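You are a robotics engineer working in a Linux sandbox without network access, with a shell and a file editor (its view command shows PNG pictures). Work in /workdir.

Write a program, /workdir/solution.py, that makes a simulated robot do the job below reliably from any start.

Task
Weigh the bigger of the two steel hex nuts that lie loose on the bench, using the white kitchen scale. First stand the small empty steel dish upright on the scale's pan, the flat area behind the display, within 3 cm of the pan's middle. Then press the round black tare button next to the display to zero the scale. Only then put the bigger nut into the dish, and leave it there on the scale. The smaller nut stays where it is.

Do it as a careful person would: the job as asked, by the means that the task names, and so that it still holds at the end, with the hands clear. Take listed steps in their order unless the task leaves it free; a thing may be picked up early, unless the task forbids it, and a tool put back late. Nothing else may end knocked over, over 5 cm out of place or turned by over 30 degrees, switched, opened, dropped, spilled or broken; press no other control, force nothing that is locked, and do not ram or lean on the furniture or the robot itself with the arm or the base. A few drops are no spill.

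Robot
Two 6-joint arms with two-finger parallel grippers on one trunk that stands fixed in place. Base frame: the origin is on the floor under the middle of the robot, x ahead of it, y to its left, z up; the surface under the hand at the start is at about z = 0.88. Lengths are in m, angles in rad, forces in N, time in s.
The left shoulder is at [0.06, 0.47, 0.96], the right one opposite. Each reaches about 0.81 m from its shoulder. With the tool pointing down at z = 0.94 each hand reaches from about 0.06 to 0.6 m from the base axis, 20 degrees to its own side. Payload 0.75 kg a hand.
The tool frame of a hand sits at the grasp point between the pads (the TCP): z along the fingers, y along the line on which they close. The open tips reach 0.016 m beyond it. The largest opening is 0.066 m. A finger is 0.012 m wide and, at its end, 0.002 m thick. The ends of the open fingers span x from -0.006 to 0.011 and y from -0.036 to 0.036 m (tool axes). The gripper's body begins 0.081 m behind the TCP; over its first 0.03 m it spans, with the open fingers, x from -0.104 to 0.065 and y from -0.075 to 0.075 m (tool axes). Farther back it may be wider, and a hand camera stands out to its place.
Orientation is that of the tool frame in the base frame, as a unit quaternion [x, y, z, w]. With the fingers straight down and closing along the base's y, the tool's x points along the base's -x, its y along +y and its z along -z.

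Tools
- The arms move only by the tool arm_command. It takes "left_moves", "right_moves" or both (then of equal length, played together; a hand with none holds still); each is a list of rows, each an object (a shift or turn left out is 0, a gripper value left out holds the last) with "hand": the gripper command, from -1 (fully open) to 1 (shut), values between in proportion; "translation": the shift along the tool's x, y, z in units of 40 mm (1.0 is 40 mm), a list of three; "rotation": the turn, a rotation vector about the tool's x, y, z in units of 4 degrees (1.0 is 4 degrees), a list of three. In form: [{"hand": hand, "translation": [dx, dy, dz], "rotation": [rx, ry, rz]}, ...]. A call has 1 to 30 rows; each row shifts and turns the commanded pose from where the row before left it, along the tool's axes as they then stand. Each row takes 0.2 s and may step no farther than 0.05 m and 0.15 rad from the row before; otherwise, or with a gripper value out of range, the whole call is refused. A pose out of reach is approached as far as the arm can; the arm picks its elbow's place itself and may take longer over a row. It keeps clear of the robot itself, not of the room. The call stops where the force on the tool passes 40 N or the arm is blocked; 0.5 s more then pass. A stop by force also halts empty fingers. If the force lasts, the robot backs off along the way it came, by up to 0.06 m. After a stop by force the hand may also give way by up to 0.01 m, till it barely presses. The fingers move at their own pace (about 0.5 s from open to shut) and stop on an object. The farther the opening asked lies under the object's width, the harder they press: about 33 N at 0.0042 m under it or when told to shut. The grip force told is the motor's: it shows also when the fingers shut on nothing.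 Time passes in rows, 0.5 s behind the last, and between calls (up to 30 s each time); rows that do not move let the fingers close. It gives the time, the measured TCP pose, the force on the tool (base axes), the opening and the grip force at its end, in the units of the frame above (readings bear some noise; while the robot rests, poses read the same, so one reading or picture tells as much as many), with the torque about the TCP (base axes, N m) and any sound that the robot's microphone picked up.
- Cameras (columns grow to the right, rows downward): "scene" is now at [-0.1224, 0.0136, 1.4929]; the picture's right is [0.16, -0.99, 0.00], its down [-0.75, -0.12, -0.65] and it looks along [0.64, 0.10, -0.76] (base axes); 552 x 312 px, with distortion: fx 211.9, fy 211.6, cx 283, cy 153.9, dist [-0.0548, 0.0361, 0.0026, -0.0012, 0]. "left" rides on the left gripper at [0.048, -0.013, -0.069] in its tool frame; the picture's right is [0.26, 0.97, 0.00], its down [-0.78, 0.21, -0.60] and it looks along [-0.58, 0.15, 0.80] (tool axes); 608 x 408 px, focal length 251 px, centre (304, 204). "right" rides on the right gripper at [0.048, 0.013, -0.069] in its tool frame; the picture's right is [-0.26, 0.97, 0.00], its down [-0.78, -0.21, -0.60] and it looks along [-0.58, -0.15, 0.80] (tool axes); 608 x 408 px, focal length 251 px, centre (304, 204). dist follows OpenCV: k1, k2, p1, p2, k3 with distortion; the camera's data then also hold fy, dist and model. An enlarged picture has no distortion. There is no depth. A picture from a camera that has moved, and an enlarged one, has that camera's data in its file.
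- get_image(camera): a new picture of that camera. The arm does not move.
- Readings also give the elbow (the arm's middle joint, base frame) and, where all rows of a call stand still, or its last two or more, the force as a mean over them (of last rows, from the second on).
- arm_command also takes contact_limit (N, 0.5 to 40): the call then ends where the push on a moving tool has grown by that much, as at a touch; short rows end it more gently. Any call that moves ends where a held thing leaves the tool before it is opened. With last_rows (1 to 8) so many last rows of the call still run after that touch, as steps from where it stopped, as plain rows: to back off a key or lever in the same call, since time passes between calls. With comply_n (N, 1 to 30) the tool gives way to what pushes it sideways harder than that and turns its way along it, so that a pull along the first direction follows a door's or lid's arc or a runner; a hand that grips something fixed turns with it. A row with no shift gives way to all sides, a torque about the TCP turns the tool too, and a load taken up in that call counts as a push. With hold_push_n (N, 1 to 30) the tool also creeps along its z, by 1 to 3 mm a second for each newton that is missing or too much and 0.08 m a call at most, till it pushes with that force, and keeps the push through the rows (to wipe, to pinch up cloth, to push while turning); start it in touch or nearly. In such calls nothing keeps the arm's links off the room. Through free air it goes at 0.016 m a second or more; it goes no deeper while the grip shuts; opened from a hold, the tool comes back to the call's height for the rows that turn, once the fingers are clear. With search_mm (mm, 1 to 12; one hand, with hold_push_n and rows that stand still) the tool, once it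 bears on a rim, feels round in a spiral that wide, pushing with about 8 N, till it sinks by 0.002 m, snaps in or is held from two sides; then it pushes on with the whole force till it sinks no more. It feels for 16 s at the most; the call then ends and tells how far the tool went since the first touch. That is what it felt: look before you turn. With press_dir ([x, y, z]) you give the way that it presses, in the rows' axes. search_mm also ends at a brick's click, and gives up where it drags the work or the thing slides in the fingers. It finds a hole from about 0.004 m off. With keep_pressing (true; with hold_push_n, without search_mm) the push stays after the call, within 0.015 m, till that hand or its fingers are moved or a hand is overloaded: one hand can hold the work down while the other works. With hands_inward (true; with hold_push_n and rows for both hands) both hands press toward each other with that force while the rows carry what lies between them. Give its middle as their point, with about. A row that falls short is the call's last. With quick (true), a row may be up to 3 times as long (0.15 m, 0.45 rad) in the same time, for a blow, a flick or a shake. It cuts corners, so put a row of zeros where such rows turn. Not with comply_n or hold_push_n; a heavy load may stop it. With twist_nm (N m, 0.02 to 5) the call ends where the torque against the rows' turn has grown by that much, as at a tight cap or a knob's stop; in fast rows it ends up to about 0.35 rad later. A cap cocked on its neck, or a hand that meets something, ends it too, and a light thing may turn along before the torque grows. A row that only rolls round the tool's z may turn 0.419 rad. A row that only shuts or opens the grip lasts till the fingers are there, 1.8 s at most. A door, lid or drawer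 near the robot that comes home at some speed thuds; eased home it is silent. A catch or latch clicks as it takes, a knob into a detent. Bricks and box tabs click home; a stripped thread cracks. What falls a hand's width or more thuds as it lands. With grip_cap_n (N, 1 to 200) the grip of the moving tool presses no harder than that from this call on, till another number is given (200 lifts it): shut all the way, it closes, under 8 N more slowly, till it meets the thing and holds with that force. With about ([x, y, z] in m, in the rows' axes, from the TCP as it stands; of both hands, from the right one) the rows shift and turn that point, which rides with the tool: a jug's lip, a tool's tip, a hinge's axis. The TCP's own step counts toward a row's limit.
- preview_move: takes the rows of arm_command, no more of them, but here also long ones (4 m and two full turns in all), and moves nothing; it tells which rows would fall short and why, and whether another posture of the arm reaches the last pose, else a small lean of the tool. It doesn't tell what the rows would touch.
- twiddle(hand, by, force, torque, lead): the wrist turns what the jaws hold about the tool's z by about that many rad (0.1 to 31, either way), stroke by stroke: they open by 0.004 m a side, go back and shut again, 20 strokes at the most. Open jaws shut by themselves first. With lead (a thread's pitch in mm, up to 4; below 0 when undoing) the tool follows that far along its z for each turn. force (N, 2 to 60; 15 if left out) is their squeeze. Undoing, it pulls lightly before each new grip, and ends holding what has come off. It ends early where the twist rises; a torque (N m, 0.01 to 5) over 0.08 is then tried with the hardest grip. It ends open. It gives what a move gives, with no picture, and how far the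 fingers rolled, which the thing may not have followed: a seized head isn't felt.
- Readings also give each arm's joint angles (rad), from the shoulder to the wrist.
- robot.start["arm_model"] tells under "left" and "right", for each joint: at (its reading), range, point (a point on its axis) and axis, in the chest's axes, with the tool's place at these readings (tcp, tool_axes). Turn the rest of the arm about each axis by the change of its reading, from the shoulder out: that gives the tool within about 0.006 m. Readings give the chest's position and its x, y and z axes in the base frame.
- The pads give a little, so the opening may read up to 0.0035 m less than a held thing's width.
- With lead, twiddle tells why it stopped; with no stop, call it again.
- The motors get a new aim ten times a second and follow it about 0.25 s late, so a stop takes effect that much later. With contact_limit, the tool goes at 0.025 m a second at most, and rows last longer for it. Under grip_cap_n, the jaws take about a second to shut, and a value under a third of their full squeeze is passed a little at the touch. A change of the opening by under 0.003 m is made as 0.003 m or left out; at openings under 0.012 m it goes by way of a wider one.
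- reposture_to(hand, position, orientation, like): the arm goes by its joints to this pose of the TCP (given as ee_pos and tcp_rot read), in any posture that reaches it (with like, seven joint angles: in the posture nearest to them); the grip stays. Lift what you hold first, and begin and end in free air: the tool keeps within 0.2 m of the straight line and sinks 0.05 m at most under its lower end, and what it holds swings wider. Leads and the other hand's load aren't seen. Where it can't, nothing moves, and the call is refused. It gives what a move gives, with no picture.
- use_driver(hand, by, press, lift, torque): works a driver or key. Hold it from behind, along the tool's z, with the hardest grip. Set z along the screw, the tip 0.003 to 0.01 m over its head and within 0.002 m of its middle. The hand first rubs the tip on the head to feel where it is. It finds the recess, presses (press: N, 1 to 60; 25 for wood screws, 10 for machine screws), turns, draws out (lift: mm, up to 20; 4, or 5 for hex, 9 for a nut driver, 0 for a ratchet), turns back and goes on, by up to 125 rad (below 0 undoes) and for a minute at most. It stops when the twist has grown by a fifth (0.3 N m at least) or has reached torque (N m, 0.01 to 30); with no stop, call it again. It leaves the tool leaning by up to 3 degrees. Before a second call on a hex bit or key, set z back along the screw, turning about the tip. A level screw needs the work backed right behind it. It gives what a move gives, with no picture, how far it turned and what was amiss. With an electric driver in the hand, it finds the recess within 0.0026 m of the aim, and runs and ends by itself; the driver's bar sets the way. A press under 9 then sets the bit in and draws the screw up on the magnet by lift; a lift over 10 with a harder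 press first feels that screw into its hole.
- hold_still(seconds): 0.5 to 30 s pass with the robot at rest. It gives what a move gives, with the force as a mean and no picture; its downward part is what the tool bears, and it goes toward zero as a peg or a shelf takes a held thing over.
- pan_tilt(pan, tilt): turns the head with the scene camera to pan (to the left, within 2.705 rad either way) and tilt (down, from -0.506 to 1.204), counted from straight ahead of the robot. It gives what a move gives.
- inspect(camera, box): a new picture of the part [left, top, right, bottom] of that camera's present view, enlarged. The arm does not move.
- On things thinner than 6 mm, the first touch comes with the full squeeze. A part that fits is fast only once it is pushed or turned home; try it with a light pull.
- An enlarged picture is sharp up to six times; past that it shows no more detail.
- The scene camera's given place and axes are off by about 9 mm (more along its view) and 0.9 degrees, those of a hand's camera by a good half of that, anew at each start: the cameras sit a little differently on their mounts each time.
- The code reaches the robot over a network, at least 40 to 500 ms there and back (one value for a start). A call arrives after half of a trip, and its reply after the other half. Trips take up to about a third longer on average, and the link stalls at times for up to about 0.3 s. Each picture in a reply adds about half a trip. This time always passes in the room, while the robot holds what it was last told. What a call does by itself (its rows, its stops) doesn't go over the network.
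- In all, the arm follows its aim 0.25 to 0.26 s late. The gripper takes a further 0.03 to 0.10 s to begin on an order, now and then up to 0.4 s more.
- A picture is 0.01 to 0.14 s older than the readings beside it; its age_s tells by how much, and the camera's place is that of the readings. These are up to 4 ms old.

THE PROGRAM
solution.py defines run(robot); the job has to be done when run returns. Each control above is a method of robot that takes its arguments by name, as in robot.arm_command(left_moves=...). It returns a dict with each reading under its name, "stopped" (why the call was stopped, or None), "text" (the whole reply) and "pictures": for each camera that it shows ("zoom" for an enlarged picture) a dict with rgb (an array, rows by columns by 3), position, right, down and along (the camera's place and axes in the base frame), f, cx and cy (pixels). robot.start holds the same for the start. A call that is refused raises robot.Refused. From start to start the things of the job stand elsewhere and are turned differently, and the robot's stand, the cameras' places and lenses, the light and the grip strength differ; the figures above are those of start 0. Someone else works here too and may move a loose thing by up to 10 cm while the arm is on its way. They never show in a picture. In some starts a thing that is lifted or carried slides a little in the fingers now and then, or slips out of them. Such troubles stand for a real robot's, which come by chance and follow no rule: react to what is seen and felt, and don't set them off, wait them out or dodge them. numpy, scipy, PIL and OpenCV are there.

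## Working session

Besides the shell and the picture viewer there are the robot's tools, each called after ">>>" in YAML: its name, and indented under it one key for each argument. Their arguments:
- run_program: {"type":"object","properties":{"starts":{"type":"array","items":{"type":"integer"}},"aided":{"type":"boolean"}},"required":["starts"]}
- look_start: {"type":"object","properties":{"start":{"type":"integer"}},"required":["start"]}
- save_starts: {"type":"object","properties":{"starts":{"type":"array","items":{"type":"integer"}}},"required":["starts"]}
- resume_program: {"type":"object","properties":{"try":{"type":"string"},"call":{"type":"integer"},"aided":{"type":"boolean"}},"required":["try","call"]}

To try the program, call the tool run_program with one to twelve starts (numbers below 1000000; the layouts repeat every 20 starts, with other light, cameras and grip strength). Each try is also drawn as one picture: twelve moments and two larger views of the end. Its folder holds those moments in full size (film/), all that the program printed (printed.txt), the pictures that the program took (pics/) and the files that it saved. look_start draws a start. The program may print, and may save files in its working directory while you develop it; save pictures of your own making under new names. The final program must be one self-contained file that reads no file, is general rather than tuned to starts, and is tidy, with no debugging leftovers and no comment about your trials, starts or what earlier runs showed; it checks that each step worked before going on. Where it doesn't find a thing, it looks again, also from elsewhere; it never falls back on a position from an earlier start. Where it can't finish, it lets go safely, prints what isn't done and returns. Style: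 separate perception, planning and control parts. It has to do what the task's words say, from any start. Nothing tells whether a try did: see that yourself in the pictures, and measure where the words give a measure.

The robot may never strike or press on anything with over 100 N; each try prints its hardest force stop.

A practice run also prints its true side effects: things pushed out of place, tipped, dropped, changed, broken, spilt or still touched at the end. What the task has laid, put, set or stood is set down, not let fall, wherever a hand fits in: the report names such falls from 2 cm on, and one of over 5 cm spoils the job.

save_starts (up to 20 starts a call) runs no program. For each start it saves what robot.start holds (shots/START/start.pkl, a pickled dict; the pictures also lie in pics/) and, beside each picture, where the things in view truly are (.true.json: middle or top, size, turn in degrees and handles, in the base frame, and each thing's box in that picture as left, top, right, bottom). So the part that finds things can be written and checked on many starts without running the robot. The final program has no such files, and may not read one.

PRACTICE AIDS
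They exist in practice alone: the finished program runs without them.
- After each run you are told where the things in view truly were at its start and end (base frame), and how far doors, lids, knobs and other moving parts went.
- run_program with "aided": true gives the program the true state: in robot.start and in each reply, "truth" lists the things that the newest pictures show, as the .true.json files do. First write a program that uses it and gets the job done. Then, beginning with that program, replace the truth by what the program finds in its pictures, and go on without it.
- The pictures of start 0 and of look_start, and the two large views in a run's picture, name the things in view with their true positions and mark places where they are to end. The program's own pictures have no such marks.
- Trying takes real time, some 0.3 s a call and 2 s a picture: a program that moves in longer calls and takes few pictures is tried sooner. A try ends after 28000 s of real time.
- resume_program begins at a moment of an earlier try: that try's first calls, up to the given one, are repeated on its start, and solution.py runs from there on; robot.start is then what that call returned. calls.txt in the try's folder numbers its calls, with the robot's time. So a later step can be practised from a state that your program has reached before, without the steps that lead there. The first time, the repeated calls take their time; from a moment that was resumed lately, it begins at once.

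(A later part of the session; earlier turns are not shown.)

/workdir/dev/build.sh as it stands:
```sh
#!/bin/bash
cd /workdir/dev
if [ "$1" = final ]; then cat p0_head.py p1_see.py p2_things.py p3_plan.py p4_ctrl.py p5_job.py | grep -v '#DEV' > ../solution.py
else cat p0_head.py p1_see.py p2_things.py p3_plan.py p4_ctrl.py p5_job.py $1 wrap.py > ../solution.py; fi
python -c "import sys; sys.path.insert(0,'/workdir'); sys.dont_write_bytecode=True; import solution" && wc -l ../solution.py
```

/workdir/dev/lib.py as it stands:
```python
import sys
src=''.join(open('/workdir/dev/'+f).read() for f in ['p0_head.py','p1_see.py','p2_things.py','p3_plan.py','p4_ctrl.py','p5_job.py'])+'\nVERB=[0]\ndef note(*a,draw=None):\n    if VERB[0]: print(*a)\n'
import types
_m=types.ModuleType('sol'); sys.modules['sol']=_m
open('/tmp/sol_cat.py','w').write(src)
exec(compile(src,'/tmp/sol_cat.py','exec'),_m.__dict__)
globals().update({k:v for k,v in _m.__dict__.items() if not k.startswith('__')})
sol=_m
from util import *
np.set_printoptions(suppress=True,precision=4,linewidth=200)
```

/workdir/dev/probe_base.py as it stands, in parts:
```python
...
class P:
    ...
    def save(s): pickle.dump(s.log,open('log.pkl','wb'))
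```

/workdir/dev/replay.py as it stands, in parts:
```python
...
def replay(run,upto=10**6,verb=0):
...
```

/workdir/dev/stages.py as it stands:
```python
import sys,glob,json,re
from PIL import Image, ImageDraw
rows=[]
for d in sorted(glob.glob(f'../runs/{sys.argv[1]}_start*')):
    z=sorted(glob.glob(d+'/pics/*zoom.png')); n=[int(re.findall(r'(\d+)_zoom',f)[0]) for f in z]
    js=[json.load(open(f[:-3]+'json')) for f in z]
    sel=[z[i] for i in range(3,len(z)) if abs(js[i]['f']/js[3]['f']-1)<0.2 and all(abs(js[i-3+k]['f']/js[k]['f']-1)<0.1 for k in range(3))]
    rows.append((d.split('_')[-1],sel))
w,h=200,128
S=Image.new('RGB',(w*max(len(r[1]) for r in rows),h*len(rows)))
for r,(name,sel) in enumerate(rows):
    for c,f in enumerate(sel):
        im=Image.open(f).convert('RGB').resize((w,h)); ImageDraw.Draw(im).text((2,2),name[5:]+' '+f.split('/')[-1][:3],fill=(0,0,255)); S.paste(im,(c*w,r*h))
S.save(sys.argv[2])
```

```bash
cd /workdir/dev && grep -E "^\[(2[89]|3[0-6]) " ../runs/032_start312/notes.txt | cut -c1-150; echo; grep -E "^\[(5[2-9]|60|11[1-7]) " ../runs/032_start319/notes.txt | grep -v "locate\|on_scale" | cut -c1-190; cat > t45.py <<'E'
from replay import *
from PIL import Image
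ims=[]
for run,ns in (('032_start312',(28,34)),('032_start319',(54,58))):
    job,views=replay(run,upto=max(ns)+1)
    for n in ns:
        v=views[n][0]
        ims.append(np.clip(v.rgb,0,255).astype(np.uint8))
Image.fromarray(np.vstack([np.hstack(ims[:2]),np.hstack(ims[2:])])).save('a.png')
E
python t45.py
```

```text
[28 36s] on_scale 0.24 0.94 [-0.1  0.1  0.3] [-0.07 -0.01  0.09]
[28 36s] fix [-0.1  0.2  0.2 -0.1 -0.   0.1]
[28 36s] fit dish 0.69 0.94 [-0.1 -0.7  0.6] [0.2 0.1 0. ]
[28 36s] seen [ 0.3242 -0.1983  0.9155] 0.1
[29 38s] move right [ 0.2843 -0.1755  0.9108] miss [-0.2 -0.8  1.5  0.2 -0.1 -0.1] F [-0.5, 2.1, 8.5] w 0.0281 0.474 None
[30 40s] move right [ 0.2843 -0.1755  0.9108] miss [ 0.9  1.6  1.3  0.1 -0.1 -0.1] F [-4.7, -12.9, -1.0] w 0.0281 0.478 None
[31 41s] move right [ 0.2843 -0.1755  0.9108] miss [-1.5 -1.4 -2.3 -0.5  0.2 -0.1] F [4.9, 11.7, -1.6] w 0.0281 0.473 None
[32 42s] grip 0.0 0.0032 31.9
[33 44s] move right [ 0.2843 -0.1755  0.9533] miss [-0.6 -0.7 -2.1 -0.3  0.2  0.3] F [0.8, 1.0, -12.3] w 0.0032 0.505 None
[34 44s] on_scale 0.1 0.69 [-0.  -0.  -0.1] [-0.05  0.04  0.02]
[34 44s] fix [-0.1 -0.  -0.2 -0.   0.   0. ]
[34 44s] held None
[34 44s] TROUBLE the dish hangs askew in the fingers
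[35 46s] move right [ 0.2829 -0.1775  0.9109] miss [ 0.9  1.3  4.1  0.1 -0.5 -0.2] F [1.4, 1.3, 7.9] w 0.0032 0.477 None
[36 48s] push 2.5 [ 0.   0.  -4.3 -0.1  0.1  0. ] [ 0.2838 -0.1762  0.9107] F [1.0, 1.5, 6.6] None

[52 69s] fix [ 1.2 -0.1  2.3 -0.5  0.1  0.2]
[52 69s] fit dish 0.95 0.81 [ 0.1 -0.3 -0.6] [ 0.   0.2 -0. ]
[52 69s] seen [0.3675 0.0659 0.9334] 0.5
[53 71s] move left [0.3314 0.0371 0.9638] miss [-0.3 -0.1  0.2  0.1 -0.1 -0.2] F [0.2, -1.3, 5.6] w 0.0279 0.866 None
[54 71s] fix [-0.7  0.2 -1.1 -0.  -0.2 -0.2]
[54 71s] fit dish 0.83 0.92 [-0.2 -0.6  1.6] [0.  0.2 0. ]
[54 71s] seen [0.3665 0.0659 0.9349] 0.7
[55 74s] move left [0.3303 0.0372 0.9304] miss [-0.  -0.3  0.5 -0.1  0.1 -0.1] F [1.2, -4.7, 7.0] w 0.0279 0.849 None
[56 75s] grip 0.0 0.0025 32.9
[57 76s] move left [0.3303 0.0372 0.9535] miss [-0.5  1.5 -1.1  0.7  0.6  0. ] F [-0.8, 2.7, -9.6] w 0.0021 0.864 None
[58 76s] fix [ 0.   0.   0.4 -0.2  0.  -0.1]
[58 76s] held None
[58 76s] TROUBLE the dish hangs askew in the fingers
[59 78s] move left [0.3311 0.0372 0.933 ] miss [-0.2 -3.2 14.3 -1.3 -1.4 -0.6] F [5.2, -9.7, 20.3] w 0.0021 0.851 None
[60 80s] push 2.5 [-0.5  0.8 -0.1  0.3  0.2  0. ] [0.3304 0.0348 0.9472] F [1.3, -4.2, 14.5] None
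[111 152s] fix [-0.4 -0.7 -0.5 -0.1  0.1 -0.4]
[111 152s] fit bigger nut 1.0 0.98 [ 1.1 -1.  -1.4] [ 0.   0.  -0.1]
[111 152s] seen [0.2952 0.2365 0.893 ] 0.1
[112 154s] move left [0.2988 0.2343 0.8987] miss [-0.3 -0.4  0.5  0.2 -0.1 -0.4] F [2.7, -1.0, 7.3] w 0.042 0.565 None
[113 156s] grip 0.0 0.0288 32.4
[114 159s] move left [0.3541 0.1331 0.9323] miss [-1.5  1.8 -0.5  0.1  0.3  0.5] F [-11.5, 12.8, -3.4] w 0.0288 0.751 None
[115 159s] fix [ 0.7 -1.6 -0.4  0.2 -0.1  0.3]
[116 163s] move left [0.3979 0.0545 0.9643] miss [-0.4  1.2  0.   0.1  0.2 -0.3] F [-4.0, 4.8, -2.2] w 0.0 0.904 stopped in row 9 (left hand): the held thing left the tool; the commanded pos
[116 163s] TROUBLE the left arm was stopped (stopped in row 9 (left hand): the held thing left the tool; the commanded pose is now the measured one)
[117 165s] move left [0.3975 0.0557 1.0543] miss [-1.2  1.7  4.7 -0.3 -0.4 -0. ] F [-19.8, 22.8, -15.4] w 0.0 0.967 None
Looking again: the dish is no longer where it was.
Looking again: the dish hangs askew in the fingers.
Looking again: the dish is no longer where it was.
Looking again: the dish hangs askew in the fingers.
```

View /workdir/dev/a.png

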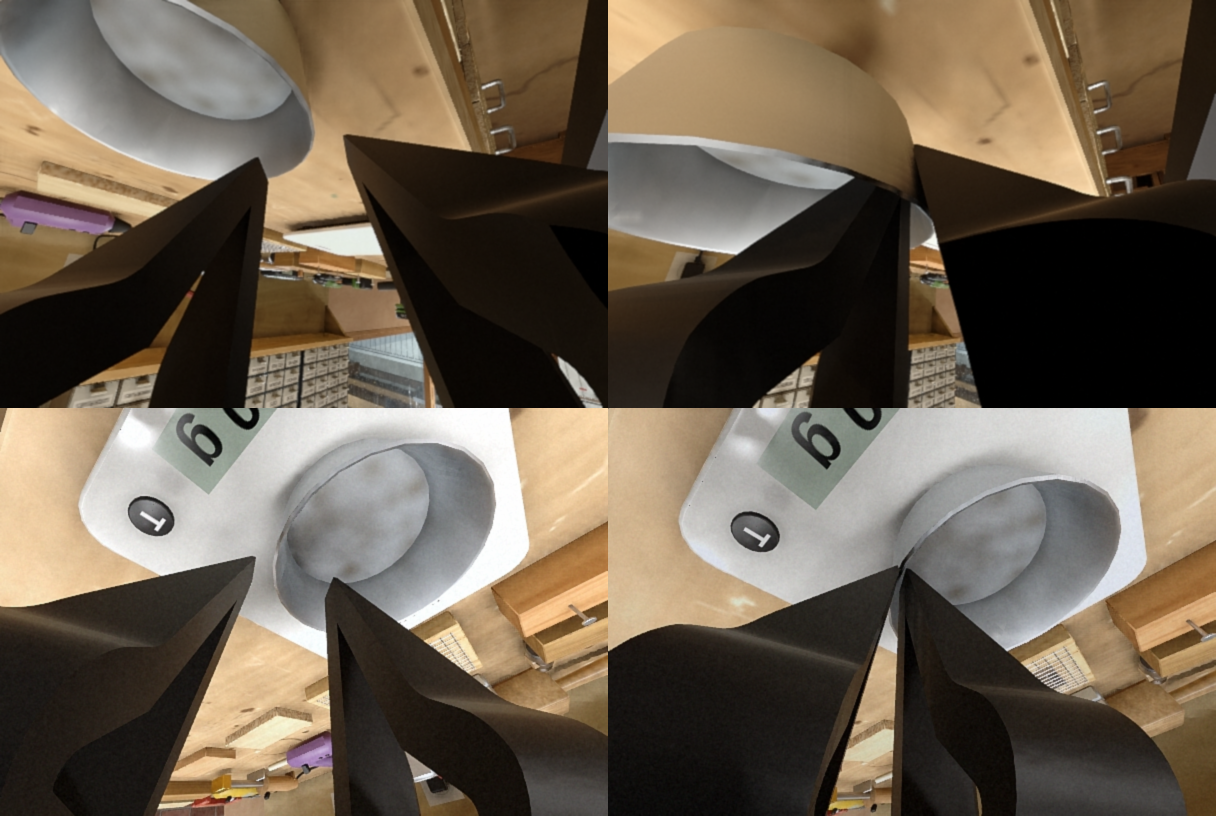

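```bash
cd /workdir/dev && ./build.sh final && cd .. && awk 'length>100' solution.py | wc -l; grep -n "note(\|#DEV\|pickle\|open(" solution.py; python -m pyflakes solution.py 2>&1 | head; python - <<'E'
import ast,re
s=open('/workdir/solution.py').read()
t=ast.parse(s)
names=[n.name for n in ast.walk(t) if isinstance(n,(ast.FunctionDef,ast.ClassDef))]
names+=[x.id for n in ast.walk(t) if isinstance(n,ast.Assign) for y in n.targets for x in ast.walk(y) if isinstance(x,ast.Name) and x.id.isupper()]
print([n for n in set(names) if len(re.findall(r'\b'+n+r'\b',s))<2])
E
cp solution.py dev/final_v3.py
```

```text
1537 ../solution.py
0
python3.13: No module named pyflakes
['__add__', '__matmul__', '__len__']
```

>>> run_program:
  starts: [400,401,402,403,404,405,406,407,408,409]

```text
start 400: the program ran to its end; ended at 92 s after 77 calls; force stops 0; side effects: none; picture: runs/033_start400/film.png
truly, at the start (base frame, m): grit dish middle [0.406, -0.219, 0.898], turned 94.0 degrees; kitchen scale pan top [0.408, 0.01, 0.898], turned -90.0 degrees; kitchen scale tare button middle [0.304, -0.045, 0.899], slid to -0.0 (shut 0.0, open 0.002); m-sixteen hex nut middle [0.437, 0.3, 0.886], turned -4.0 degrees; kitchen scale middle [0.39, 0.01, 0.889], turned -90.0 degrees; m-ten hex nut middle [0.41, 0.26, 0.884], turned -90.0 degrees; right wire nail middle [0.56, 0.105, 0.926], slid to 0.0 (shut 0.0, open 0.016); nailed rail middle [0.56, 0.14, 0.897], turned -90.0 degrees; right wood screw middle [0.56, 0.27, 0.925], slid to -0.0 (shut 0.0, open 0.018); mesh vent frame middle [0.595, -0.06, 0.889], turned -92.0 degrees; beech peg middle [0.64, 0.14, 0.926], slid to 0.0 (shut 0.0, open 0.014); pegged joint middle [0.64, 0.14, 0.9], turned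 -90.0 degrees; plywood feeder base middle [0.57, -0.26, 0.886], turned -87.0 degrees; screwed cleat middle [0.56, 0.31, 0.897], turned -90.0 degrees
truly, at the end (base frame, m): grit dish middle [0.405, 0.009, 0.916], turned 102.0 degrees; kitchen scale pan top [0.408, 0.01, 0.898], turned -90.0 degrees; kitchen scale tare button middle [0.304, -0.045, 0.899], slid to -0.0 (shut 0.0, open 0.002); m-sixteen hex nut middle [0.406, 0.004, 0.908], turned 0.0 degrees; m-ten hex nut middle [0.41, 0.26, 0.884], turned -90.0 degrees; screwed cleat middle [0.56, 0.31, 0.897], turned -90.0 degrees; beech makers plaque middle [0.56, -0.42, 0.887], turned -93.0 degrees; plywood feeder base middle [0.57, -0.26, 0.886], turned -87.0 degrees; nailed rail middle [0.56, 0.14, 0.897], turned -90.0 degrees; right wire nail middle [0.56, 0.105, 0.926], slid to 0.0 (shut 0.0, open 0.016); old batten middle [0.635, 0.31, 0.897], turned -90.0 degrees; rough ramp board middle [0.38, -0.67, 0.889], turned 0.0 degrees; rough spare door middle [0.585, 0.51, 0.886], turned -88.0 degrees; kitchen scale middle [0.39, 0.01, 0.889], turned -90.0 degrees; glue gun switch middle [0.704, -0.31, 0.921], turned to -0.0 degrees (shut 0.0, open 60.0); pegged joint middle [0.64, 0.14, 0.9], turned -90.0 degrees
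truly, parts that move: kitchen scale tare button slides from 0 (shut) to 2 (open) mm: -0 at the start, -0 to 2 on the way, -0 at the end; right wire nail slides from 0 (shut) to 16 (open) mm: 0 at the start, 0 to 0 on the way, 0 at the end; right wood screw slides from 0 (shut) to 18 (open) mm: -0 at the start, -0 to -0 on the way, -0 at the end; beech peg slides from 0 (shut) to 14 (open) mm: 0 at the start, 0 to 0 on the way, 0 at the end; left wood screw slides from 0 (shut) to 18 (open) mm: -0 at the start, -0 to -0 on the way, -0 at the end; left wire nail slides from 0 (shut) to 16 (open) mm: 0 at the start, 0 to 0 on the way, 0 at the end; glue gun switch turns from 0 (shut) to 60 (open) degrees: -0 at the start, -0 to -0 on the way, -0 at the end; glue gun trigger slides from 0 (shut) to 14 (open) mm: -0 at the start, -0 to -0 on the way, -0 at the end
Done: the bigger nut lies in the dish on the tared scale.

start 401: the program ran to its end; ended at 100 s after 86 calls; force stops 0; side effects: none; picture: runs/033_start401/film.png
truly, at the start (base frame, m): grit dish middle [0.342, -0.248, 0.898], turned -60.0 degrees; kitchen scale pan top [0.358, 0.06, 0.898], turned -90.0 degrees; kitchen scale tare button middle [0.254, 0.005, 0.899], slid to -0.0 (shut 0.0, open 0.002); m-sixteen hex nut middle [0.348, 0.209, 0.886], turned 33.0 degrees; kitchen scale middle [0.34, 0.06, 0.889], turned -90.0 degrees; right wire nail middle [0.51, 0.155, 0.926], slid to 0.0 (shut 0.0, open 0.016); left wire nail middle [0.51, 0.225, 0.926], slid to 0.0 (shut 0.0, open 0.016); m-ten hex nut middle [0.36, 0.31, 0.884], turned -90.0 degrees; nailed rail middle [0.51, 0.19, 0.897], turned -90.0 degrees; plywood feeder base middle [0.52, -0.21, 0.886],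 turned -87.0 degrees; mesh vent frame middle [0.545, -0.01, 0.889], turned -92.0 degrees; beech peg middle [0.59, 0.19, 0.926], slid to 0.0 (shut 0.0, open 0.014); pegged joint middle [0.59, 0.19, 0.9], turned -90.0 degrees; beech makers plaque middle [0.51, -0.37, 0.887], turned -93.0 degrees; screwed cleat middle [0.51, 0.36, 0.897], turned -90.0 degrees; left wood screw middle [0.51, 0.4, 0.925], slid to -0.0 (shut 0.0, open 0.018)
truly, at the end (base frame, m): grit dish middle [0.356, 0.061, 0.916], turned -66.0 degrees; kitchen scale pan top [0.358, 0.06, 0.898], turned -90.0 degrees; kitchen scale tare button middle [0.254, 0.005, 0.899], slid to -0.0 (shut 0.0, open 0.002); m-sixteen hex nut middle [0.358, 0.058, 0.908], turned 17.0 degrees; m-ten hex nut middle [0.36, 0.31, 0.884], turned -90.0 degrees; screwed cleat middle [0.51, 0.36, 0.897], turned -90.0 degrees; beech makers plaque middle [0.51, -0.37, 0.887], turned -93.0 degrees; right wire nail middle [0.51, 0.155, 0.926], slid to 0.0 (shut 0.0, open 0.016); nailed rail middle [0.51, 0.19, 0.897], turned -90.0 degrees; plywood feeder base middle [0.52, -0.21, 0.886], turned -87.0 degrees; old batten middle [0.585, 0.36, 0.897], turned -90.0 degrees; rough ramp board middle [0.33, -0.62, 0.889], turned 0.0 degrees; kitchen scale middle [0.34, 0.06, 0.889], turned -90.0 degrees; pegged joint middle [0.59, 0.19, 0.9], turned -90.0 degrees; oak sample middle [0.56, -0.54, 0.892], turned 0.0 degrees; rough spare door middle [0.535, 0.56, 0.886], turned -88.0 degrees
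truly, parts that move: kitchen scale tare button slides from 0 (shut) to 2 (open) mm: -0 at the start, -0 to 2 on the way, -0 at the end; right wire nail slides from 0 (shut) to 16 (open) mm: 0 at the start, 0 to 0 on the way, 0 at the end; left wire nail slides from 0 (shut) to 16 (open) mm: 0 at the start, 0 to 0 on the way, 0 at the end; beech peg slides from 0 (shut) to 14 (open) mm: 0 at the start, 0 to 0 on the way, 0 at the end; left wood screw slides from 0 (shut) to 18 (open) mm: -0 at the start, -0 to -0 on the way, -0 at the end; right wood screw slides from 0 (shut) to 18 (open) mm: -0 at the start, -0 to -0 on the way, -0 at the end; glue gun switch turns from 0 (shut) to 60 (open) degrees: -0 at the start, -0 to -0 on the way, -0 at the end; glue gun trigger slides from 0 (shut) to 14 (open) mm: -0 at the start, -0 to -0 on the way, -0 at the end
Looking again: the dish is no longer where it was.
Done: the bigger nut lies in the dish on the tared scale.

start 402: the program ran to its end; ended at 98 s after 74 calls; force stops 0; side effects: none; picture: runs/033_start402/film.png
truly, at the start (base frame, m): grit dish middle [0.311, -0.253, 0.898], turned -113.0 degrees; kitchen scale pan top [0.358, 0.06, 0.898], turned -90.0 degrees; kitchen scale tare button middle [0.254, 0.005, 0.899], slid to -0.0 (shut 0.0, open 0.002); m-sixteen hex nut middle [0.251, 0.201, 0.886], turned -7.0 degrees; kitchen scale middle [0.34, 0.06, 0.889], turned -90.0 degrees; right wire nail middle [0.51, 0.155, 0.926], slid to 0.0 (shut 0.0, open 0.016); plywood feeder base middle [0.52, -0.21, 0.886], turned -87.0 degrees; left wire nail middle [0.51, 0.225, 0.926], slid to 0.0 (shut 0.0, open 0.016); nailed rail middle [0.51, 0.19, 0.897], turned -90.0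 degrees; mesh vent frame middle [0.545, -0.01, 0.889], turned -92.0 degrees; m-ten hex nut middle [0.36, 0.31, 0.884], turned -90.0 degrees; beech makers plaque middle [0.51, -0.37, 0.887], turned -93.0 degrees; beech peg middle [0.59, 0.19, 0.926], slid to 0.0 (shut 0.0, open 0.014); pegged joint middle [0.59, 0.19, 0.9], turned -90.0 degrees; glue gun switch middle [0.654, -0.26, 0.921], turned to -0.0 degrees (shut 0.0, open 60.0); staple gun lever middle [0.698, 0.007, 0.996], turned to -0.0 degrees (shut 0.0, open 20.0)
truly, at the end (base frame, m): grit dish middle [0.359, 0.059, 0.916], turned -123.0 degrees; kitchen scale pan top [0.358, 0.06, 0.898], turned -90.0 degrees; kitchen scale tare button middle [0.254, 0.005, 0.899], slid to -0.0 (shut 0.0, open 0.002); m-sixteen hex nut middle [0.36, 0.058, 0.908], turned 1.0 degrees; m-ten hex nut middle [0.36, 0.31, 0.884], turned -90.0 degrees; screwed cleat middle [0.51, 0.36, 0.897], turned -90.0 degrees; beech makers plaque middle [0.51, -0.37, 0.887], turned -93.0 degrees; right wire nail middle [0.51, 0.155, 0.926], slid to 0.0 (shut 0.0, open 0.016); nailed rail middle [0.51, 0.19, 0.897], turned -90.0 degrees; plywood feeder base middle [0.52, -0.21, 0.886], turned -87.0 degrees; old batten middle [0.585, 0.36, 0.897], turned -90.0 degrees; rough ramp board middle [0.33, -0.62, 0.889], turned 0.0 degrees; kitchen scale middle [0.34, 0.06, 0.889], turned -90.0 degrees; pegged joint middle [0.59, 0.19, 0.9], turned -90.0 degrees; rough spare door middle [0.535, 0.56, 0.886], turned -88.0 degrees; oak sample middle [0.56, -0.54, 0.892], turned 0.0 degrees
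truly, parts that move: kitchen scale tare button slides from 0 (shut) to 2 (open) mm: -0 at the start, -0 to 2 on the way, -0 at the end; right wire nail slides from 0 (shut) to 16 (open) mm: 0 at the start, 0 to 0 on the way, 0 at the end; left wire nail slides from 0 (shut) to 16 (open) mm: 0 at the start, 0 to 0 on the way, 0 at the end; beech peg slides from 0 (shut) to 14 (open) mm: 0 at the start, 0 to 0 on the way, 0 at the end; glue gun switch turns from 0 (shut) to 60 (open) degrees: -0 at the start, -0 to -0 on the way, -0 at the end; staple gun lever turns from 0 (shut) to 20 (open) degrees: -0 at the start, -0 to -0 on the way, -0 at the end; left wood screw slides from 0 (shut) to 18 (open) mm: -0 at the start, -0 to -0 on the way, -0 at the end; right wood screw slides from 0 (shut) to 18 (open) mm: -0 at the start, -0 to -0 on the way, -0 at the end
Done: the bigger nut lies in the dish on the tared scale.

start 403: the program ran to its end; ended at 146 s after 88 calls; force stops 0; side effects: none; picture: runs/033_start403/film.png
truly, at the start (base frame, m): grit dish middle [0.365, -0.18, 0.898], turned 73.0 degrees; kitchen scale pan top [0.358, 0.06, 0.898], turned -90.0 degrees; kitchen scale tare button middle [0.254, 0.005, 0.899], slid to -0.0 (shut 0.0, open 0.002); m-sixteen hex nut middle [0.377, 0.182, 0.886], turned -129.0 degrees; kitchen scale middle [0.34, 0.06, 0.889], turned -90.0 degrees; right wire nail middle [0.51, 0.155, 0.926], slid to 0.0 (shut 0.0, open 0.016); m-ten hex nut middle [0.36, 0.31, 0.884], turned -90.0 degrees; left wire nail middle [0.51, 0.225, 0.926], slid to 0.0 (shut 0.0, open 0.016); nailed rail middle [0.51, 0.19, 0.897], turned -90.0 degrees; plywood feeder base middle [0.52, -0.21, 0.886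], turned -87.0 degrees; mesh vent frame middle [0.545, -0.01, 0.889], turned -92.0 degrees; beech peg middle [0.59, 0.19, 0.926], slid to 0.0 (shut 0.0, open 0.014); pegged joint middle [0.59, 0.19, 0.9], turned -90.0 degrees; screwed cleat middle [0.51, 0.36, 0.897], turned -90.0 degrees; beech makers plaque middle [0.51, -0.37, 0.887], turned -93.0 degrees
truly, at the end (base frame, m): grit dish middle [0.359, 0.062, 0.916], turned 61.0 degrees; kitchen scale pan top [0.358, 0.06, 0.898], turned -90.0 degrees; kitchen scale tare button middle [0.254, 0.005, 0.899], slid to -0.0 (shut 0.0, open 0.002); m-sixteen hex nut middle [0.36, 0.06, 0.908], turned -119.0 degrees; m-ten hex nut middle [0.36, 0.31, 0.884], turned -90.0 degrees; screwed cleat middle [0.51, 0.36, 0.897], turned -90.0 degrees; beech makers plaque middle [0.51, -0.37, 0.887], turned -93.0 degrees; right wire nail middle [0.51, 0.155, 0.926], slid to 0.0 (shut 0.0, open 0.016); nailed rail middle [0.51, 0.19, 0.897], turned -90.0 degrees; plywood feeder base middle [0.52, -0.21, 0.886], turned -87.0 degrees; old batten middle [0.585, 0.36, 0.897], turned -90.0 degrees; pegged joint middle [0.59, 0.19, 0.9], turned -90.0 degrees; rough spare door middle [0.535, 0.56, 0.886], turned -88.0 degrees; rough ramp board middle [0.33, -0.62, 0.889], turned 0.0 degrees; kitchen scale middle [0.34, 0.06, 0.889], turned -90.0 degrees; glue gun switch middle [0.654, -0.26, 0.921], turned to -0.0 degrees (shut 0.0, open 60.0)
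truly, parts that move: kitchen scale tare button slides from 0 (shut) to 2 (open) mm: -0 at the start, -0 to 2 on the way, -0 at the end; right wire nail slides from 0 (shut) to 16 (open) mm: 0 at the start, 0 to 0 on the way, 0 at the end; left wire nail slides from 0 (shut) to 16 (open) mm: 0 at the start, 0 to 0 on the way, 0 at the end; beech peg slides from 0 (shut) to 14 (open) mm: 0 at the start, 0 to 0 on the way, 0 at the end; right wood screw slides from 0 (shut) to 18 (open) mm: -0 at the start, -0 to -0 on the way, -0 at the end; left wood screw slides from 0 (shut) to 18 (open) mm: -0 at the start, -0 to -0 on the way, -0 at the end; old screw slides from 0 (shut) to 18 (open) mm: 18 at the start, 18 to 18 on the way, 18 at the end; glue gun switch turns from 0 (shut) to 60 (open) degrees: -0 at the start, -0 to -0 on the way, -0 at the end
Looking again: the left arm was stopped (stopped in row 6 (left hand): the held thing left the tool; the commanded pose is now the measured one).
Done: the bigger nut lies in the dish on the tared scale.

start 404: the program ran to its end; ended at 93 s after 75 calls; force stops 0; side effects: none; picture: runs/033_start404/film.png
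truly, at the start (base frame, m): grit dish middle [0.422, -0.095, 0.898], turned 168.0 degrees; kitchen scale pan top [0.408, 0.11, 0.898], turned -90.0 degrees; kitchen scale tare button middle [0.304, 0.055, 0.899], slid to -0.0 (shut 0.0, open 0.002); m-sixteen hex nut middle [0.367, 0.34, 0.886], turned -62.0 degrees; kitchen scale middle [0.39, 0.11, 0.889], turned -90.0 degrees; m-ten hex nut middle [0.41, 0.36, 0.884], turned -90.0 degrees; right wire nail middle [0.56, 0.205, 0.926], slid to 0.0 (shut 0.0, open 0.016); nailed rail middle [0.56, 0.24, 0.897], turned -90.0 degrees; plywood feeder base middle [0.57, -0.16, 0.886], turned -87.0 degrees; right wood screw middle [0.56, 0.37, 0.925], slid to -0.0 (shut 0.0, open 0.018); mesh vent frame middle [0.595, 0.04, 0.889], turned -92.0 degrees; beech peg middle [0.64, 0.24, 0.926], slid to 0.0 (shut 0.0, open 0.014); screwed cleat middle [0.56, 0.41, 0.897], turned -90.0 degrees; left wood screw middle [0.56, 0.45, 0.925], slid to -0.0 (shut 0.0, open 0.018); pegged joint middle [0.64, 0.24, 0.9], turned -90.0 degrees; beech makers plaque middle [0.56, -0.32, 0.887], turned -93.0 degrees
truly, at the end (base frame, m): grit dish middle [0.404, 0.111, 0.916], turned 147.0 degrees; kitchen scale pan top [0.408, 0.11, 0.898], turned -90.0 degrees; m-sixteen hex nut middle [0.403, 0.108, 0.908], turned -89.0 degrees; rough ramp board middle [0.38, -0.57, 0.889], turned 0.0 degrees; beech makers plaque middle [0.56, -0.32, 0.887], turned -93.0 degrees; screwed cleat middle [0.56, 0.41, 0.897], turned -90.0 degrees; kitchen scale middle [0.39, 0.11, 0.889], turned -90.0 degrees; nailed rail middle [0.56, 0.24, 0.897], turned -90.0 degrees; beech peg middle [0.64, 0.24, 0.926], slid to 0.0 (shut 0.0, open 0.014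); plywood feeder base middle [0.57, -0.16, 0.886], turned -87.0 degrees; old batten middle [0.635, 0.41, 0.897], turned -90.0 degrees; oak sample middle [0.61, -0.49, 0.892], turned 0.0 degrees; pegged joint middle [0.64, 0.24, 0.9], turned -90.0 degrees; ash sample middle [0.61, -0.57, 0.892], turned 0.0 degrees
truly, parts that move: kitchen scale tare button slides from 0 (shut) to 2 (open) mm: -0 at the start, -0 to 2 on the way, -0 at the end; right wire nail slides from 0 (shut) to 16 (open) mm: 0 at the start, 0 to 0 on the way, 0 at the end; right wood screw slides from 0 (shut) to 18 (open) mm: -0 at the start, -0 to -0 on the way, -0 at the end; beech peg slides from 0 (shut) to 14 (open) mm: 0 at the start, 0 to 0 on the way, 0 at the end; left wood screw slides from 0 (shut) to 18 (open) mm: -0 at the start, -0 to -0 on the way, -0 at the end; left wire nail slides from 0 (shut) to 16 (open) mm: 0 at the start, 0 to 0 on the way, 0 at the end; glue gun switch turns from 0 (shut) to 60 (open) degrees: -0 at the start, -0 to -0 on the way, -0 at the end; staple gun lever turns from 0 (shut) to 20 (open) degrees: -0 at the start, -0 to -0 on the way, -0 at the end
Done: the bigger nut lies in the dish on the tared scale.

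start 405: the program ran to its end; ended at 163 s after 111 calls; force stops 0; side effects: none; picture: runs/033_start405/film.png
truly, at the start (base frame, m): grit dish middle [0.469, -0.171, 0.898], turned -82.0 degrees; kitchen scale pan top [0.458, 0.01, 0.898], turned -90.0 degrees; kitchen scale tare button middle [0.354, -0.045, 0.899], slid to -0.0 (shut 0.0, open 0.002); m-sixteen hex nut middle [0.347, 0.179, 0.886], turned 176.0 degrees; kitchen scale middle [0.44, 0.01, 0.889], turned -90.0 degrees; m-ten hex nut middle [0.46, 0.26, 0.884], turned -90.0 degrees; plywood feeder base middle [0.62, -0.26, 0.886], turned -87.0 degrees; left wire nail middle [0.61, 0.175, 0.926], slid to 0.0 (shut 0.0, open 0.016); nailed rail middle [0.61, 0.14, 0.897], turned -90.0 degrees; mesh vent frame middle [0.645, -0.06, 0.889], turned -92.0 degrees; right wood screw middle [0.61, 0.27, 0.925], slid to -0.0 (shut 0.0, open 0.018); beech makers plaque middle [0.61, -0.42, 0.887], turned -93.0 degrees
truly, at the end (base frame, m): grit dish middle [0.458, 0.008, 0.916], turned -118.0 degrees; kitchen scale pan top [0.458, 0.01, 0.898], turned -90.0 degrees; kitchen scale tare button middle [0.354, -0.045, 0.899], slid to -0.0 (shut 0.0, open 0.002); m-sixteen hex nut middle [0.464, -0.001, 0.908], turned -179.0 degrees; screwed cleat middle [0.61, 0.31, 0.897], turned -90.0 degrees; beech makers plaque middle [0.61, -0.42, 0.887], turned -93.0 degrees; plywood feeder base middle [0.62, -0.26, 0.886], turned -87.0 degrees; nailed rail middle [0.61, 0.14, 0.897], turned -90.0 degrees; rough spare door middle [0.635, 0.51, 0.886], turned -88.0 degrees; old batten middle [0.685, 0.31, 0.897], turned -90.0 degrees; kitchen scale middle [0.44, 0.01, 0.889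], turned -90.0 degrees; rough ramp board middle [0.43, -0.67, 0.889], turned 0.0 degrees
truly, parts that move: kitchen scale tare button slides from 0 (shut) to 2 (open) mm: -0 at the start, -0 to 2 on the way, -0 at the end; left wire nail slides from 0 (shut) to 16 (open) mm: 0 at the start, 0 to 0 on the way, 0 at the end; right wood screw slides from 0 (shut) to 18 (open) mm: -0 at the start, -0 to -0 on the way, -0 at the end; left wood screw slides from 0 (shut) to 18 (open) mm: -0 at the start, -0 to -0 on the way, -0 at the end; glue gun switch turns from 0 (shut) to 60 (open) degrees: -0 at the start, -0 to -0 on the way, -0 at the end; glue gun trigger slides from 0 (shut) to 14 (open) mm: -0 at the start, -0 to -0 on the way, -0 at the end; staple gun lever turns from 0 (shut) to 20 (open) degrees: -0 at the start, -0 to -0 on the way, -0 at the end; right wire nail slides from 0 (shut) to 16 (open) mm: 0 at the start, 0 to 0 on the way, 0 at the end
Looking again: the dish is no longer where it was.
Done: the bigger nut lies in the dish on the tared scale.

start 406: the program ran to its end; ended at 111 s after 75 calls; force stops 0; side effects: none; picture: runs/033_start406/film.png
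truly, at the start (base frame, m): grit dish middle [0.299, -0.137, 0.898], turned 58.0 degrees; kitchen scale pan top [0.408, 0.06, 0.898], turned -90.0 degrees; kitchen scale tare button middle [0.304, 0.005, 0.899], slid to -0.0 (shut 0.0, open 0.002); m-sixteen hex nut middle [0.271, 0.251, 0.886], turned -160.0 degrees; kitchen scale middle [0.39, 0.06, 0.889], turned -90.0 degrees; right wire nail middle [0.56, 0.155, 0.926], slid to 0.0 (shut 0.0, open 0.016); left wire nail middle [0.56, 0.225, 0.926], slid to 0.0 (shut 0.0, open 0.016); nailed rail middle [0.56, 0.19, 0.897], turned -90.0 degrees; plywood feeder base middle [0.57, -0.21, 0.886], turned -87.0 degrees; right wood screw middle [0.56, 0.32, 0.925], slid to -0.0 (shut 0.0, open 0.018); mesh vent frame middle [0.595, -0.01, 0.889], turned -92.0 degrees; beech peg middle [0.64, 0.19, 0.926], slid to 0.0 (shut 0.0, open 0.014); pegged joint middle [0.64, 0.19, 0.9], turned -90.0 degrees; screwed cleat middle [0.56, 0.36, 0.897], turned -90.0 degrees; beech makers plaque middle [0.56, -0.37, 0.887], turned -93.0 degrees
truly, at the end (base frame, m): grit dish middle [0.41, 0.062, 0.916], turned 30.0 degrees; kitchen scale pan top [0.408, 0.06, 0.898], turned -90.0 degrees; m-sixteen hex nut middle [0.413, 0.059, 0.908], turned -165.0 degrees; screwed cleat middle [0.56, 0.36, 0.897], turned -90.0 degrees; beech makers plaque middle [0.56, -0.37, 0.887], turned -93.0 degrees; right wire nail middle [0.56, 0.155, 0.926], slid to 0.0 (shut 0.0, open 0.016); nailed rail middle [0.56, 0.19, 0.897], turned -90.0 degrees; plywood feeder base middle [0.57, -0.21, 0.886], turned -87.0 degrees; rough ramp board middle [0.38, -0.62, 0.889], turned 0.0 degrees; kitchen scale middle [0.39, 0.06, 0.889], turned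 -90.0 degrees; old batten middle [0.635, 0.36, 0.897], turned -90.0 degrees; pegged joint middle [0.64, 0.19, 0.9], turned -90.0 degrees; oak sample middle [0.61, -0.54, 0.892], turned 0.0 degrees; rough spare door middle [0.585, 0.56, 0.886], turned -88.0 degrees; glue gun switch middle [0.704, -0.26, 0.921], turned to -0.0 degrees (shut 0.0, open 60.0)
truly, parts that move: kitchen scale tare button slides from 0 (shut) to 2 (open) mm: -0 at the start, -0 to 2 on the way, -0 at the end; right wire nail slides from 0 (shut) to 16 (open) mm: 0 at the start, 0 to 0 on the way, 0 at the end; left wire nail slides from 0 (shut) to 16 (open) mm: 0 at the start, 0 to 0 on the way, 0 at the end; right wood screw slides from 0 (shut) to 18 (open) mm: -0 at the start, -0 to -0 on the way, -0 at the end; beech peg slides from 0 (shut) to 14 (open) mm: 0 at the start, 0 to 0 on the way, 0 at the end; left wood screw slides from 0 (shut) to 18 (open) mm: -0 at the start, -0 to -0 on the way, -0 at the end; top right bench drawer slides from 0 (shut) to 421 (open) mm: 0 at the start, 0 to 0 on the way, 0 at the end; glue gun switch turns from 0 (shut) to 60 (open) degrees: -0 at the start, -0 to -0 on the way, -0 at the end
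Done: the bigger nut lies in the dish on the tared scale.

start 407: the program ran to its end; ended at 115 s after 75 calls; force stops 0; side effects: none; picture: runs/033_start407/film.png
truly, at the start (base frame, m): grit dish middle [0.327, -0.235, 0.898], turned -136.0 degrees; kitchen scale pan top [0.408, 0.06, 0.898], turned -90.0 degrees; kitchen scale tare button middle [0.304, 0.005, 0.899], slid to -0.0 (shut 0.0, open 0.002); m-sixteen hex nut middle [0.352, 0.213, 0.886], turned 176.0 degrees; kitchen scale middle [0.39, 0.06, 0.889], turned -90.0 degrees; right wire nail middle [0.56, 0.155, 0.926], slid to 0.0 (shut 0.0, open 0.016); plywood feeder base middle [0.57, -0.21, 0.886], turned -87.0 degrees; left wire nail middle [0.56, 0.225, 0.926], slid to 0.0 (shut 0.0, open 0.016); nailed rail middle [0.56, 0.19, 0.897], turned -90.0 degrees; beech makers plaque middle [0.56, -0.37, 0.887], turned -93.0 degrees; mesh vent frame middle [0.595, -0.01, 0.889], turned -92.0 degrees; right wood screw middle [0.56, 0.32, 0.925], slid to -0.0 (shut 0.0, open 0.018); beech peg middle [0.64, 0.19, 0.926], slid to 0.0 (shut 0.0, open 0.014); pegged joint middle [0.64, 0.19, 0.9], turned -90.0 degrees; glue gun switch middle [0.704, -0.26, 0.921], turned to -0.0 degrees (shut 0.0, open 60.0); screwed cleat middle [0.56, 0.36, 0.897], turned -90.0 degrees
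truly, at the end (base frame, m): grit dish middle [0.41, 0.061, 0.916], turned -149.0 degrees; kitchen scale pan top [0.408, 0.06, 0.898], turned -90.0 degrees; m-sixteen hex nut middle [0.412, 0.058, 0.908], turned -164.0 degrees; screwed cleat middle [0.56, 0.36, 0.897], turned -90.0 degrees; beech makers plaque middle [0.56, -0.37, 0.887], turned -93.0 degrees; plywood feeder base middle [0.57, -0.21, 0.886], turned -87.0 degrees; right wire nail middle [0.56, 0.155, 0.926], slid to 0.0 (shut 0.0, open 0.016); nailed rail middle [0.56, 0.19, 0.897], turned -90.0 degrees; old batten middle [0.635, 0.36, 0.897], turned -90.0 degrees; kitchen scale middle [0.39, 0.06, 0.889], turned -90.0 degrees; rough ramp board middle [0.38, -0.62, 0.889], turned 0.0 degrees; beech peg middle [0.64, 0.19, 0.926], slid to 0.0 (shut 0.0, open 0.014); rough spare door middle [0.585, 0.56, 0.886], turned -88.0 degrees; pegged joint middle [0.64, 0.19, 0.9], turned -90.0 degrees; oak sample middle [0.61, -0.54, 0.892], turned 0.0 degrees; glue gun switch middle [0.704, -0.26, 0.921], turned to -0.0 degrees (shut 0.0, open 60.0)
truly, parts that move: kitchen scale tare button slides from 0 (shut) to 2 (open) mm: -0 at the start, -0 to 2 on the way, -0 at the end; right wire nail slides from 0 (shut) to 16 (open) mm: 0 at the start, 0 to 0 on the way, 0 at the end; left wire nail slides from 0 (shut) to 16 (open) mm: 0 at the start, 0 to 0 on the way, 0 at the end; right wood screw slides from 0 (shut) to 18 (open) mm: -0 at the start, -0 to -0 on the way, -0 at the end; beech peg slides from 0 (shut) to 14 (open) mm: 0 at the start, 0 to 0 on the way, 0 at the end; glue gun switch turns from 0 (shut) to 60 (open) degrees: -0 at the start, -0 to -0 on the way, -0 at the end; left wood screw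 slides from 0 (shut) to 18 (open) mm: -0 at the start, -0 to -0 on the way, -0 at the end; top right bench drawer slides from 0 (shut) to 421 (open) mm: 0 at the start, 0 to 0 on the way, 0 at the end
Done: the bigger nut lies in the dish on the tared scale.

start 408: the program ran to its end; ended at 172 s after 124 calls; force stops 0; side effects: none; picture: runs/033_start408/film.png
truly, at the start (base frame, m): grit dish middle [0.393, -0.181, 0.898], turned -104.0 degrees; kitchen scale pan top [0.358, 0.01, 0.898], turned -90.0 degrees; kitchen scale tare button middle [0.254, -0.045, 0.899], slid to -0.0 (shut 0.0, open 0.002); m-sixteen hex nut middle [0.234, 0.192, 0.886], turned -135.0 degrees; kitchen scale middle [0.34, 0.01, 0.889], turned -90.0 degrees; m-ten hex nut middle [0.36, 0.26, 0.884], turned -90.0 degrees; right wire nail middle [0.51, 0.105, 0.926], slid to 0.0 (shut 0.0, open 0.016); left wire nail middle [0.51, 0.175, 0.926], slid to 0.0 (shut 0.0, open 0.016); nailed rail middle [0.51, 0.14, 0.897], turned -90.0 degrees; right wood screw middle [0.51, 0.27, 0.925], slid to -0.0 (shut 0.0, open 0.018); mesh vent frame middle [0.545, -0.06, 0.889], turned -92.0 degrees; plywood feeder base middle [0.52, -0.26, 0.886], turned -87.0 degrees; beech peg middle [0.59, 0.14, 0.926], slid to 0.0 (shut 0.0, open 0.014); pegged joint middle [0.59, 0.14, 0.9], turned -90.0 degrees; screwed cleat middle [0.51, 0.31, 0.897], turned -90.0 degrees; old batten middle [0.585, 0.31, 0.897], turned -90.0 degrees
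truly, at the end (base frame, m): grit dish middle [0.356, 0.012, 0.916], turned -117.0 degrees; kitchen scale pan top [0.358, 0.01, 0.898], turned -90.0 degrees; kitchen scale tare button middle [0.254, -0.045, 0.899], slid to -0.0 (shut 0.0, open 0.002); m-sixteen hex nut middle [0.361, 0.003, 0.908], turned -120.0 degrees; m-ten hex nut middle [0.36, 0.26, 0.884], turned -90.0 degrees; screwed cleat middle [0.51, 0.31, 0.897], turned -90.0 degrees; beech makers plaque middle [0.51, -0.42, 0.887], turned -93.0 degrees; plywood feeder base middle [0.52, -0.26, 0.886], turned -87.0 degrees; old batten middle [0.585, 0.31, 0.897], turned -90.0 degrees; rough spare door middle [0.535, 0.51, 0.886], turned -88.0 degrees; nailed rail middle [0.51, 0.14, 0.897], turned -90.0 degrees; glue gun switch middle [0.654, -0.31, 0.921], turned to -0.0 degrees (shut 0.0, open 60.0); pegged joint middle [0.59, 0.14, 0.9], turned -90.0 degrees; rough ramp board middle [0.33, -0.67, 0.889], turned 0.0 degrees; kitchen scale middle [0.34, 0.01, 0.889], turned -90.0 degrees; oak sample middle [0.56, -0.59, 0.892], turned 0.0 degrees
truly, parts that move: kitchen scale tare button slides from 0 (shut) to 2 (open) mm: -0 at the start, -0 to 2 on the way, -0 at the end; right wire nail slides from 0 (shut) to 16 (open) mm: 0 at the start, 0 to 0 on the way, 0 at the end; left wire nail slides from 0 (shut) to 16 (open) mm: 0 at the start, 0 to 0 on the way, 0 at the end; right wood screw slides from 0 (shut) to 18 (open) mm: -0 at the start, -0 to -0 on the way, -0 at the end; beech peg slides from 0 (shut) to 14 (open) mm: 0 at the start, 0 to 0 on the way, 0 at the end; glue gun switch turns from 0 (shut) to 60 (open) degrees: -0 at the start, -0 to -0 on the way, -0 at the end; left wood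 screw slides from 0 (shut) to 18 (open) mm: -0 at the start, -0 to -0 on the way, -0 at the end; glue gun trigger slides from 0 (shut) to 14 (open) mm: -0 at the start, -0 to -0 on the way, -0 at the end
Looking again: the dish is no longer where it was.
Looking again: the left arm was stopped (stopped in row 10 (left hand): the held thing left the tool; the commanded pose is now the measured one).
Looking again: the left arm was stopped (stopped in row 9 (left hand): the held thing left the tool; the commanded pose is now the measured one).
Done: the bigger nut lies in the dish on the tared scale.

start 409: the program ran to its end; ended at 181 s after 110 calls; force stops 0; side effects: none; picture: runs/033_start409/film.png
truly, at the start (base frame, m): grit dish middle [0.376, -0.147, 0.898], turned 150.0 degrees; kitchen scale pan top [0.408, 0.06, 0.898], turned -90.0 degrees; kitchen scale tare button middle [0.304, 0.005, 0.899], slid to -0.0 (shut 0.0, open 0.002); m-sixteen hex nut middle [0.341, 0.205, 0.886], turned 119.0 degrees; kitchen scale middle [0.39, 0.06, 0.889], turned -90.0 degrees; m-ten hex nut middle [0.41, 0.31, 0.884], turned -90.0 degrees; right wire nail middle [0.56, 0.155, 0.926], slid to 0.0 (shut 0.0, open 0.016); left wire nail middle [0.56, 0.225, 0.926], slid to 0.0 (shut 0.0, open 0.016); nailed rail middle [0.56, 0.19, 0.897], turned -90.0 degrees; right wood screw middle [0.56, 0.32, 0.925], slid to -0.0 (shut 0.0, open 0.018); beech peg middle [0.64, 0.19, 0.926], slid to 0.0 (shut 0.0, open 0.014); screwed cleat middle [0.56, 0.36, 0.897], turned -90.0 degrees; pegged joint middle [0.64, 0.19, 0.9], turned -90.0 degrees; left wood screw middle [0.56, 0.4, 0.925], slid to -0.0 (shut 0.0, open 0.018); plywood feeder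 base middle [0.57, -0.21, 0.886], turned -87.0 degrees; mesh vent frame middle [0.595, -0.01, 0.889], turned -92.0 degrees
truly, at the end (base frame, m): grit dish middle [0.408, 0.063, 0.916], turned 127.0 degrees; kitchen scale pan top [0.408, 0.06, 0.898], turned -90.0 degrees; m-sixteen hex nut middle [0.41, 0.061, 0.908], turned -105.0 degrees; screwed cleat middle [0.56, 0.36, 0.897], turned -90.0 degrees; beech makers plaque middle [0.56, -0.37, 0.887], turned -93.0 degrees; plywood feeder base middle [0.57, -0.21, 0.886], turned -87.0 degrees; right wire nail middle [0.56, 0.155, 0.926], slid to 0.0 (shut 0.0, open 0.016); nailed rail middle [0.56, 0.19, 0.897], turned -90.0 degrees; old batten middle [0.635, 0.36, 0.897], turned -90.0 degrees; kitchen scale middle [0.39, 0.06, 0.889], turned -90.0 degrees; rough ramp board middle [0.38, -0.62, 0.889], turned 0.0 degrees; rough spare door middle [0.585, 0.56, 0.886], turned -88.0 degrees; beech peg middle [0.64, 0.19, 0.926], slid to 0.0 (shut 0.0, open 0.014); pegged joint middle [0.64, 0.19, 0.9], turned -90.0 degrees; oak sample middle [0.61, -0.54, 0.892], turned 0.0 degrees
truly, parts that move: kitchen scale tare button slides from 0 (shut) to 2 (open) mm: -0 at the start, -0 to 2 on the way, -0 at the end; right wire nail slides from 0 (shut) to 16 (open) mm: 0 at the start, 0 to 0 on the way, 0 at the end; left wire nail slides from 0 (shut) to 16 (open) mm: 0 at the start, 0 to 0 on the way, 0 at the end; right wood screw slides from 0 (shut) to 18 (open) mm: -0 at the start, -0 to -0 on the way, -0 at the end; beech peg slides from 0 (shut) to 14 (open) mm: 0 at the start, 0 to 0 on the way, 0 at the end; left wood screw slides from 0 (shut) to 18 (open) mm: -0 at the start, -0 to -0 on the way,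 -0 at the end; glue gun switch turns from 0 (shut) to 60 (open) degrees: -0 at the start, -0 to -0 on the way, -0 at the end; glue gun trigger slides from 0 (shut) to 14 (open) mm: -0 at the start, -0 to -0 on the way, -0 at the end
Looking again: the nut is not in the fingers.
While withdrawing: the left arm was stopped (stopped in row 1 (left hand): the held thing left the tool; the commanded pose is now the measured one).
Looking again: the left arm was stopped (stopped in row 3 (left hand): the held thing left the tool; the commanded pose is now the measured one).
Done: the bigger nut lies in the dish on the tared scale.
```

```bash
cd /workdir/dev && python stages.py 033 b.png; ls ../runs/033_start409/pics | tr '\n' ' '; ls ../runs/033_start409 ../runs/033_start409/film; sed -n 52,100p ../runs/033_start409/calls.txt | tr '\n' ';'
```

```text
000_left.json 000_left.png 000_right.json 000_right.png 000_scene.json 000_scene.png 005_scene.json 005_scene.png 006_zoom.json 006_zoom.png 007_zoom.json 007_zoom.png 008_zoom.json 008_zoom.png 009_zoom.json 009_zoom.png 010_left.json 010_left.png 011_right.json 011_right.png 012_zoom.json 012_zoom.png 014_zoom.json 014_zoom.png 017_right.json 017_right.png 019_right.json 019_right.png 025_right.json 025_right.png 028_right.json 028_right.png 031_right.json 031_right.png 032_zoom.json 032_zoom.png 040_zoom.json 040_zoom.png 041_zoom.json 041_zoom.png 042_zoom.json 042_zoom.png 043_zoom.json 043_zoom.png 044_zoom.json 044_zoom.png 045_zoom.json 045_zoom.png 049_left.json 049_left.png 051_left.json 051_left.png 054_left.json 054_left.png 061_zoom.json 061_zoom.png 062_zoom.json 062_zoom.png 063_zoom.json 063_zoom.png 064_zoom.json 064_zoom.png 065_zoom.json 065_zoom.png 066_zoom.json 066_zoom.png 069_left.json 069_left.png 072_left.json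 072_left.png 083_zoom.json 083_zoom.png 084_zoom.json 084_zoom.png 085_zoom.json 085_zoom.png 086_zoom.json 086_zoom.png 087_zoom.json 087_zoom.png 088_zoom.json 088_zoom.png 091_left.json 091_left.png 093_left.json 093_left.png 103_zoom.json 103_zoom.png 104_zoom.json 104_zoom.png 105_zoom.json 105_zoom.png 106_zoom.json 106_zoom.png 107_zoom.json 107_zoom.png 109_zoom.json 109_zoom.png 111_left.json 111_left.png 114_left.json 114_left.png 121_left.json 121_left.png 123_left.json 123_left.png 130_zoom.json 130_zoom.png 131_zoom.json 131_zoom.png 133_zoom.json 133_zoom.png 134_zoom.json 134_zoom.png 135_zoom.json 135_zoom.png 136_zoom.json 136_zoom.png ../runs/033_start409:
calls.txt
film
film.png
pics
printed.txt
solution.py

../runs/033_start409/film:
00_0s.png
01_13s.png
02_24s.png
03_41s.png
04_55s.png
05_71s.png
06_83s.png
07_99s.png
08_117s.png
09_139s.png
10_158s.png
11_181s.png
52 81.6 s inspect;53 82.9 s inspect;54 87.9 s arm_command;55 88.3 s get_image;56 90.4 s arm_command;57 90.9 s get_image;58 93.4 s arm_command;59 94.8 s arm_command;60 96.3 s arm_command;61 99.1 s arm_command;62 100.4 s arm_command;63 103.4 s arm_command;64 106.7 s arm_command;65 107.2 s inspect;66 107.9 s inspect;67 108.5 s inspect;68 109.3 s inspect;69 110.6 s inspect;70 111.9 s inspect;71 116.9 s arm_command;72 117.3 s get_image;73 119.5 s arm_command;74 120.0 s get_image;75 122.5 s arm_command;76 123.8 s arm_command;77 125.2 s arm_command;78 126.7 s arm_command;79 128.8 s arm_command;80 131.8 s arm_command;81 135.1 s arm_command;82 135.6 s inspect;83 136.3 s inspect;84 136.9 s inspect;85 137.6 s inspect;86 139.0 s inspect;87 140.3 s inspect;88 145.3 s arm_command;89 145.8 s get_image;90 147.9 s arm_command;91 148.4 s get_image;92 150.7 s arm_command;93 152.1 s arm_command;94 153.5 s arm_command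;95 155.0 s arm_command;96 157.7 s arm_command;97 158.2 s get_image;98 161.2 s arm_command;99 161.7 s get_image;100 164.0 s arm_command;
```

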